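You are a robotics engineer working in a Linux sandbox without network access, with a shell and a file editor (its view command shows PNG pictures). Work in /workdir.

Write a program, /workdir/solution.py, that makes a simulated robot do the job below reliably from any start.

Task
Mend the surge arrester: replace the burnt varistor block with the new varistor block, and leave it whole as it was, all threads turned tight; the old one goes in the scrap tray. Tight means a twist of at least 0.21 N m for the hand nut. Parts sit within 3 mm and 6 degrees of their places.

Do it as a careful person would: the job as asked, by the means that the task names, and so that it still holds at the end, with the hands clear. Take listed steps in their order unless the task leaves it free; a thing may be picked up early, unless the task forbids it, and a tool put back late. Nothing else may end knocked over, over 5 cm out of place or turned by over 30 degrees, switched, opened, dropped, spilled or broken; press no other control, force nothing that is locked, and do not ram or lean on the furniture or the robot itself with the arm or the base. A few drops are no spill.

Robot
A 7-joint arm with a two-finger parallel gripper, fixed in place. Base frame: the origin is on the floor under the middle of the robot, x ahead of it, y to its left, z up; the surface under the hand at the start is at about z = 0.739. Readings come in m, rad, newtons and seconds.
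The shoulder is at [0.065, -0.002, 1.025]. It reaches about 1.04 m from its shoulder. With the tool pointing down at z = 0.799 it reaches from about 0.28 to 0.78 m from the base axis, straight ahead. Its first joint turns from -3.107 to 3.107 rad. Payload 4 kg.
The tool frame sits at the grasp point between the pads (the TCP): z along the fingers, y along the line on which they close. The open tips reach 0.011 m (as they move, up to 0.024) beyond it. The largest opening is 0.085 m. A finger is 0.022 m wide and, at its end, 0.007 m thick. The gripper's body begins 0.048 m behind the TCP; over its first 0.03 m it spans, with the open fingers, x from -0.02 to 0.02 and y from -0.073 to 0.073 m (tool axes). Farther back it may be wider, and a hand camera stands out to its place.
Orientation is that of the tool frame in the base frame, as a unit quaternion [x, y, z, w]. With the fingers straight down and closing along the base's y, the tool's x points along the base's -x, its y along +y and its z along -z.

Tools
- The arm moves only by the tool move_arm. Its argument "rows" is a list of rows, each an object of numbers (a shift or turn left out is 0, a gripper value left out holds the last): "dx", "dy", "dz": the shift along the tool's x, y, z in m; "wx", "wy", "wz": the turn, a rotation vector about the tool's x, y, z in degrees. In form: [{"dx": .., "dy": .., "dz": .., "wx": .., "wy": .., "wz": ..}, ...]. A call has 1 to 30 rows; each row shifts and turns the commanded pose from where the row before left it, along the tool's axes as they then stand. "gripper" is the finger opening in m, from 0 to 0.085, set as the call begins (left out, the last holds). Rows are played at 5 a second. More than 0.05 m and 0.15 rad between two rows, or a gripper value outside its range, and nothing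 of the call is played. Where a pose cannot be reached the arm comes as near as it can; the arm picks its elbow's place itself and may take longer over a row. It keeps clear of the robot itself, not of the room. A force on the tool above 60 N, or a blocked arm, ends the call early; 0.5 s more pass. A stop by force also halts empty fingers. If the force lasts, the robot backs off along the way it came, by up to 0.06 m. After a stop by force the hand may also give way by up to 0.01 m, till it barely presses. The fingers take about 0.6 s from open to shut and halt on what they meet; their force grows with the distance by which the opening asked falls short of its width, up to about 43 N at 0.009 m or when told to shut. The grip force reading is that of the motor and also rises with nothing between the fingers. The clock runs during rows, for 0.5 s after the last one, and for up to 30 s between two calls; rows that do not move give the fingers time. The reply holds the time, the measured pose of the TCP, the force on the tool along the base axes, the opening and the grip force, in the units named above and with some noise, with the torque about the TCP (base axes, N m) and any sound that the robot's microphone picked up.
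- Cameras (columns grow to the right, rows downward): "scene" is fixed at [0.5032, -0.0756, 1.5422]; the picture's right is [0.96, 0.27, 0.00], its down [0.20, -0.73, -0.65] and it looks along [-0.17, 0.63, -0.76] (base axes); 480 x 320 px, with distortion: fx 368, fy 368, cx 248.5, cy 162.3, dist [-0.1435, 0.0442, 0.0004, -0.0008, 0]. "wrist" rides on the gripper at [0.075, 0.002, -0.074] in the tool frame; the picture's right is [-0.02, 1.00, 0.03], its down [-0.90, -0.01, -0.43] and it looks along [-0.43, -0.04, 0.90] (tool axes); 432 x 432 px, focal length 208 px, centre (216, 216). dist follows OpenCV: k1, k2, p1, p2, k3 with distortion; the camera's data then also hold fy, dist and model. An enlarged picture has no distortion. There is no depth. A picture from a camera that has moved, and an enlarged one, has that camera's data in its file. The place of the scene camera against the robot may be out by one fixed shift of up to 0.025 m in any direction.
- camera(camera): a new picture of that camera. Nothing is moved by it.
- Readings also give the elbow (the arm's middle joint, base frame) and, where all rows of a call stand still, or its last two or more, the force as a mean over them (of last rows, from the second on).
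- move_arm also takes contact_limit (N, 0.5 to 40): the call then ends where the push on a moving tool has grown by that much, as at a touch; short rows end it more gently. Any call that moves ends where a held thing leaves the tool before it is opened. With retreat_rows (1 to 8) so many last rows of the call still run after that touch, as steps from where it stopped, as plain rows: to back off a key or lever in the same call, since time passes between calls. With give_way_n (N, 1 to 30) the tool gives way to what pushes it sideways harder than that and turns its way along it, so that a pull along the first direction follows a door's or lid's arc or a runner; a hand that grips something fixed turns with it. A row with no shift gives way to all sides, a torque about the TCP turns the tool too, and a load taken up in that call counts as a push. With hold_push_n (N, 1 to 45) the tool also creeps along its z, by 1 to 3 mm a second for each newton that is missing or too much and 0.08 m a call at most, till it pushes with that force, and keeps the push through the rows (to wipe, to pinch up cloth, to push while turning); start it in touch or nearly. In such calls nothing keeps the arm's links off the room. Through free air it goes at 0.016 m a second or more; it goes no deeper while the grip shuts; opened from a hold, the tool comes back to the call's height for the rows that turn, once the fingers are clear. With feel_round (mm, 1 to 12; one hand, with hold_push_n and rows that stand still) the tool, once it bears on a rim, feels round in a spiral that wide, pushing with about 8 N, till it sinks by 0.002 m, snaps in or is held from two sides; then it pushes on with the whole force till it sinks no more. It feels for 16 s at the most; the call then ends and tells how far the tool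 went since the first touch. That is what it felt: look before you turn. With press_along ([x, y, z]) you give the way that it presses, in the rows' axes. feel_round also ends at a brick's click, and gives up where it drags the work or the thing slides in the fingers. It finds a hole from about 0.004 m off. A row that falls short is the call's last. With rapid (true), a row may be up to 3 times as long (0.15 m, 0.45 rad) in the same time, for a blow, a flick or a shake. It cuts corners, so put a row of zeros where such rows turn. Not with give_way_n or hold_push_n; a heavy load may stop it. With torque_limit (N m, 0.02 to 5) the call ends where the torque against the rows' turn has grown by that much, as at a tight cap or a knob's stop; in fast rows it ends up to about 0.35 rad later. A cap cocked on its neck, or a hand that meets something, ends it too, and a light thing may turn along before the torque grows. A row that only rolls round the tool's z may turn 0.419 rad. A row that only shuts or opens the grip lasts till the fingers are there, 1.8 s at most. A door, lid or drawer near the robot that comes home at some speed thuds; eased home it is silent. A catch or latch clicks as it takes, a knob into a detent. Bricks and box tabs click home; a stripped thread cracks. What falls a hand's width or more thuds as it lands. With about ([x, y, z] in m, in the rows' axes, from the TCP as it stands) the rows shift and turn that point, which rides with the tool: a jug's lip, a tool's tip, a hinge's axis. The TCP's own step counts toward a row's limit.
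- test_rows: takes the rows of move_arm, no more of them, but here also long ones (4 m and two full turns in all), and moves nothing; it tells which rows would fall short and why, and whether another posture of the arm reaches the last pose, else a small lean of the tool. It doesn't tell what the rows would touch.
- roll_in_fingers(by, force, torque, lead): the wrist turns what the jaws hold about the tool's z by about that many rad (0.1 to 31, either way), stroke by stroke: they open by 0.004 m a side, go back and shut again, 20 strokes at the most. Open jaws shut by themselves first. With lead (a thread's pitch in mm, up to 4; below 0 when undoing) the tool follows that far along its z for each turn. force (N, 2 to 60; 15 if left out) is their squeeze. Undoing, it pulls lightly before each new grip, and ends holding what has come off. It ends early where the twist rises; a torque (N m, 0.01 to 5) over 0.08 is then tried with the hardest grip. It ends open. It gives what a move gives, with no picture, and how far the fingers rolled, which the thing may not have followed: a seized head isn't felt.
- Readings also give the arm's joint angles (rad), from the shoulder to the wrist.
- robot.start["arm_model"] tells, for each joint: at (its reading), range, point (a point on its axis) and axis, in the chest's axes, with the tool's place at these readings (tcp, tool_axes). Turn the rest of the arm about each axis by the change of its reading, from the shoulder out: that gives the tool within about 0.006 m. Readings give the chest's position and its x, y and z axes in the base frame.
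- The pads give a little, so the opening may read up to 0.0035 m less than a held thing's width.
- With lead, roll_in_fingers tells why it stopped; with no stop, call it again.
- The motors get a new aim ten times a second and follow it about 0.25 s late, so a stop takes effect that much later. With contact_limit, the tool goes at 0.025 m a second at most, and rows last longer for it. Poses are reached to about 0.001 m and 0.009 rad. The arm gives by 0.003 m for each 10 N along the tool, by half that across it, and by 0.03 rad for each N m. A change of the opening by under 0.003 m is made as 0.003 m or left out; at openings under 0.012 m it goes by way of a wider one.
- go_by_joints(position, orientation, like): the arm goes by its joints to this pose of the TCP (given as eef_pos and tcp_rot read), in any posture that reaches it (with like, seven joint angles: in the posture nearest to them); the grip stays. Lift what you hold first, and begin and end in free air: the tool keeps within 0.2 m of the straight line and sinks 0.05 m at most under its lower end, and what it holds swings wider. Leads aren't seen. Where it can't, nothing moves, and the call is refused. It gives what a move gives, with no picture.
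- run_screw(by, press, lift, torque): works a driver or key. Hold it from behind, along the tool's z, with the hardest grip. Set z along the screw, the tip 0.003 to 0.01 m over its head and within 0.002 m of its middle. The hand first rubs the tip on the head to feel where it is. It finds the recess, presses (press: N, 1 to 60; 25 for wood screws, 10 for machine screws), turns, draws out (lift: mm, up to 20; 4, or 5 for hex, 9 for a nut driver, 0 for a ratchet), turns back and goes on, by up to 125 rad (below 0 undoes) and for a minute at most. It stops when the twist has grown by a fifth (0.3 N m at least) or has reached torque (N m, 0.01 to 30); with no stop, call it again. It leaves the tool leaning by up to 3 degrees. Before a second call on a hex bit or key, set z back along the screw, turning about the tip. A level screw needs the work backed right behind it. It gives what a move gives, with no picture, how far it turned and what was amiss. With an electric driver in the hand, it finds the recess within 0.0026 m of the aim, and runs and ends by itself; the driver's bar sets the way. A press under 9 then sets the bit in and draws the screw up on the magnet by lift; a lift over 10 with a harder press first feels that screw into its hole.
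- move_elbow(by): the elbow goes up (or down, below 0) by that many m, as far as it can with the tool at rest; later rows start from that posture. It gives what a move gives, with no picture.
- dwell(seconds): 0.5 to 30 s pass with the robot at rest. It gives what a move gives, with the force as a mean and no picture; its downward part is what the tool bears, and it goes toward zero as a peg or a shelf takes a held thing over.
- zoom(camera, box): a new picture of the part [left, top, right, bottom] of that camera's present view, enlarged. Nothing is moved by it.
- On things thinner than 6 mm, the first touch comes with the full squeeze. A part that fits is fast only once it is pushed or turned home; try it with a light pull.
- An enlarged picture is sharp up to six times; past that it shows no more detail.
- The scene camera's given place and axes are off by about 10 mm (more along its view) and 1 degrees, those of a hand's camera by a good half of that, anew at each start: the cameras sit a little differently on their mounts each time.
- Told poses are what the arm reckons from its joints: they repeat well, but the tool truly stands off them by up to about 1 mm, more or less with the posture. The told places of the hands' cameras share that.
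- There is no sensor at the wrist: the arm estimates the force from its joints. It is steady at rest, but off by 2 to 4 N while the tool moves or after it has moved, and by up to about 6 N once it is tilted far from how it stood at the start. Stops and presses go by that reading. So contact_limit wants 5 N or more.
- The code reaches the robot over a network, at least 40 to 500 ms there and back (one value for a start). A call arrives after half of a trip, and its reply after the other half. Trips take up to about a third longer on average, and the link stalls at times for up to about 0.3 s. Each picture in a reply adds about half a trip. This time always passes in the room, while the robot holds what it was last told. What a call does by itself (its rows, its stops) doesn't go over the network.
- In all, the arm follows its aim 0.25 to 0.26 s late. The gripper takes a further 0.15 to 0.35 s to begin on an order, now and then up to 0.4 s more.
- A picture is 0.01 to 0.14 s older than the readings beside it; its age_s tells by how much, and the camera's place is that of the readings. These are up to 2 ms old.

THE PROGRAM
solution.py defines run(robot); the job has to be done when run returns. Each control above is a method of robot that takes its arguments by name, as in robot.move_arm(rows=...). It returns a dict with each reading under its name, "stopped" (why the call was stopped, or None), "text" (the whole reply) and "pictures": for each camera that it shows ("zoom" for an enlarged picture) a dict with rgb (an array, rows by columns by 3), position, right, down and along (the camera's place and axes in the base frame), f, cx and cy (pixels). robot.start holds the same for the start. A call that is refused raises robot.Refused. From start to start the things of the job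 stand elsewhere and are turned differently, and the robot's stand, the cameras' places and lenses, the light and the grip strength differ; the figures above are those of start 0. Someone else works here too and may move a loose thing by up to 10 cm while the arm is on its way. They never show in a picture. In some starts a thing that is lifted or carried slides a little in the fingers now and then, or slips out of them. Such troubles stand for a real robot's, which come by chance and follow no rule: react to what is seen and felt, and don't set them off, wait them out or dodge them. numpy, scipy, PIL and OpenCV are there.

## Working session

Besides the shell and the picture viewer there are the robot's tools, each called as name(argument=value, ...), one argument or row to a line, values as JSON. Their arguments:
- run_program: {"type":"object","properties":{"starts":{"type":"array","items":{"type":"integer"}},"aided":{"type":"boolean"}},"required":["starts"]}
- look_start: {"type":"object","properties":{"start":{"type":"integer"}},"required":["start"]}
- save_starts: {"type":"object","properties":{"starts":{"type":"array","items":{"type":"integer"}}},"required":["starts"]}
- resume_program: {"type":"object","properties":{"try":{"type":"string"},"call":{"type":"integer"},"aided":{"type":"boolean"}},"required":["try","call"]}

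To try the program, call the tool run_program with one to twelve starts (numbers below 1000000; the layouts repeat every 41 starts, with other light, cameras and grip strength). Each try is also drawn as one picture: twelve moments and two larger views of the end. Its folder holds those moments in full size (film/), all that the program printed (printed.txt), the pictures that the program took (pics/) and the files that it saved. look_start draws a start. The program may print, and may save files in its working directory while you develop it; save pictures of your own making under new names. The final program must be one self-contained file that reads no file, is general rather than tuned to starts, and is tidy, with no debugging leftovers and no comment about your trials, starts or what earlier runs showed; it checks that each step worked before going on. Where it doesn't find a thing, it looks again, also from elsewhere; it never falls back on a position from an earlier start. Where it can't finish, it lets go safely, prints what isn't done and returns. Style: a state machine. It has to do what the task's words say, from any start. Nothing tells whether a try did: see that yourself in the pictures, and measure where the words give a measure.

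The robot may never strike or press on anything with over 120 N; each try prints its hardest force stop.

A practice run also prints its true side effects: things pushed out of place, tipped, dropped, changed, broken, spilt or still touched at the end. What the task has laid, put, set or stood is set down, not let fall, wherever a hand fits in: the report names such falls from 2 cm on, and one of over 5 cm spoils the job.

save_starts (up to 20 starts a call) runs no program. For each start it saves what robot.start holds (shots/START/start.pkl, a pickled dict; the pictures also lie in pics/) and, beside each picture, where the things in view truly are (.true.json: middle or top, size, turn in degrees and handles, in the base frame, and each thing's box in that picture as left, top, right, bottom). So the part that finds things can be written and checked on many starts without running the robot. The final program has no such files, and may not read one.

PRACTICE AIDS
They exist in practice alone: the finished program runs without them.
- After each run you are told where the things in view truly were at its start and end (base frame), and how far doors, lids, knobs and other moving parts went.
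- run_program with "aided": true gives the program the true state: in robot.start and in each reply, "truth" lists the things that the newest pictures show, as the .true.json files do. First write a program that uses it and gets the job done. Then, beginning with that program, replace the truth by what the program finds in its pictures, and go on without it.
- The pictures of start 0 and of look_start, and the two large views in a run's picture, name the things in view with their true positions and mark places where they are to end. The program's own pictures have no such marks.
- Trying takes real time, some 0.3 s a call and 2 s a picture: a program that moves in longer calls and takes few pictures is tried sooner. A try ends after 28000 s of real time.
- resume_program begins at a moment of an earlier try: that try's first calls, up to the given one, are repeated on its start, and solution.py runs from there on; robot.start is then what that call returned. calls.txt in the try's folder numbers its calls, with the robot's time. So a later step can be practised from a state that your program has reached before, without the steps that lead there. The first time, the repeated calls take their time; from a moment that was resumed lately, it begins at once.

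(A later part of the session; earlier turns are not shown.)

View /workdir/v/zoom033.png

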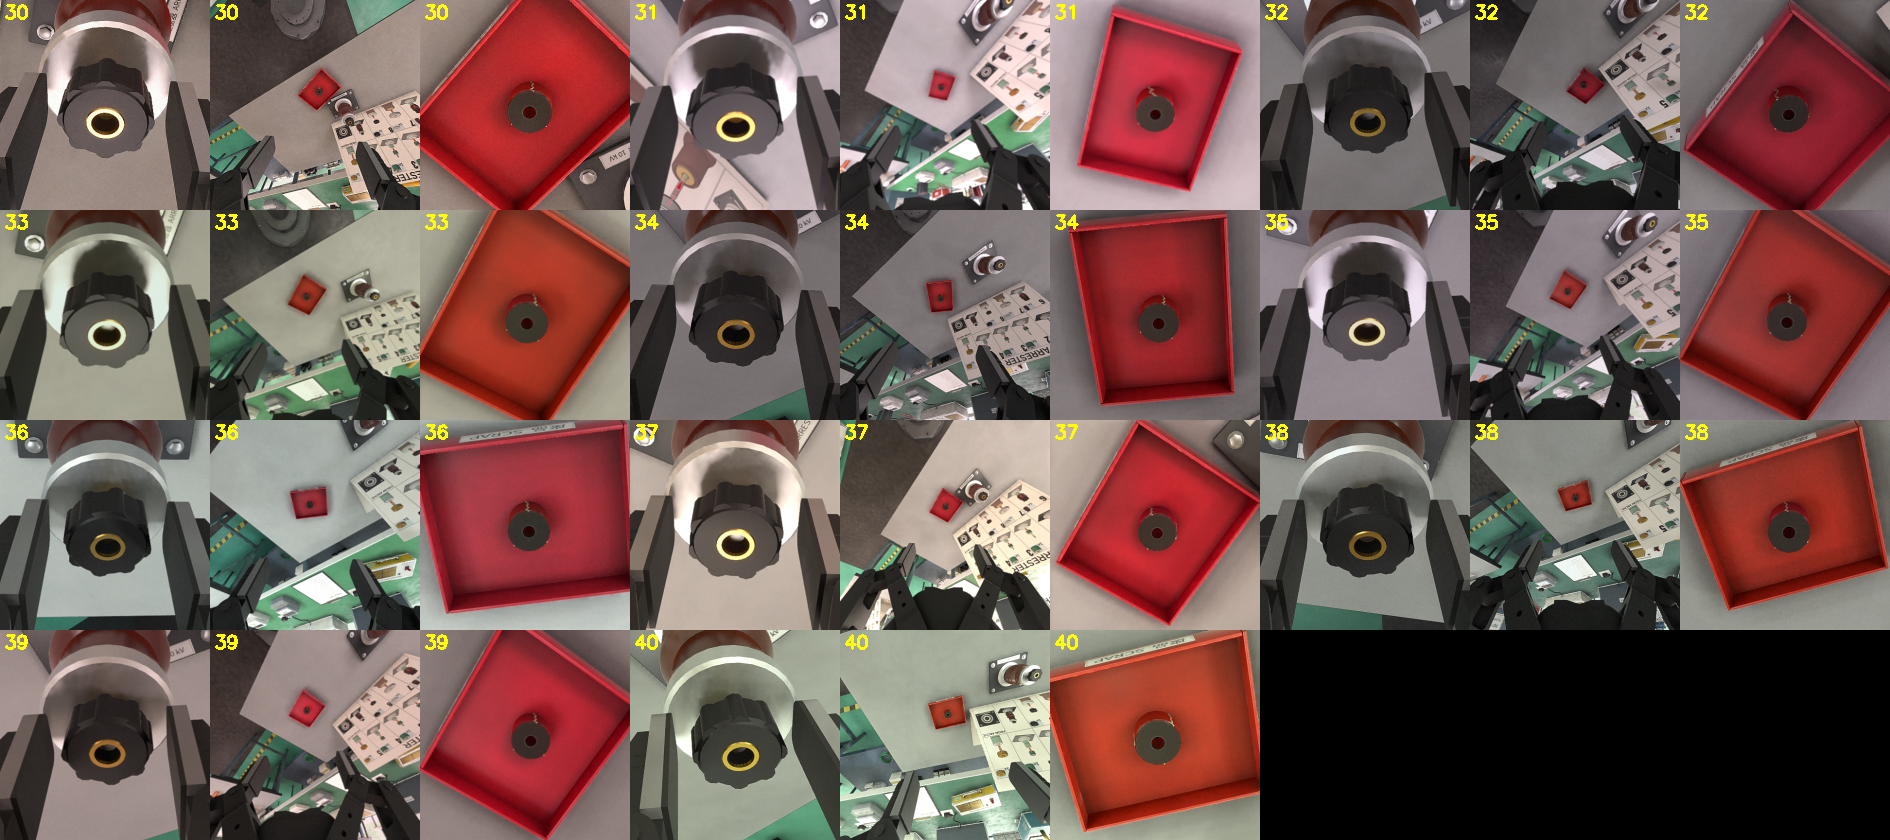

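```bash
cd /workdir && cmp solution.py runs/033_start40/solution.py && echo identical && wc -l solution.py
```

```text
identical
1553 solution.py
```

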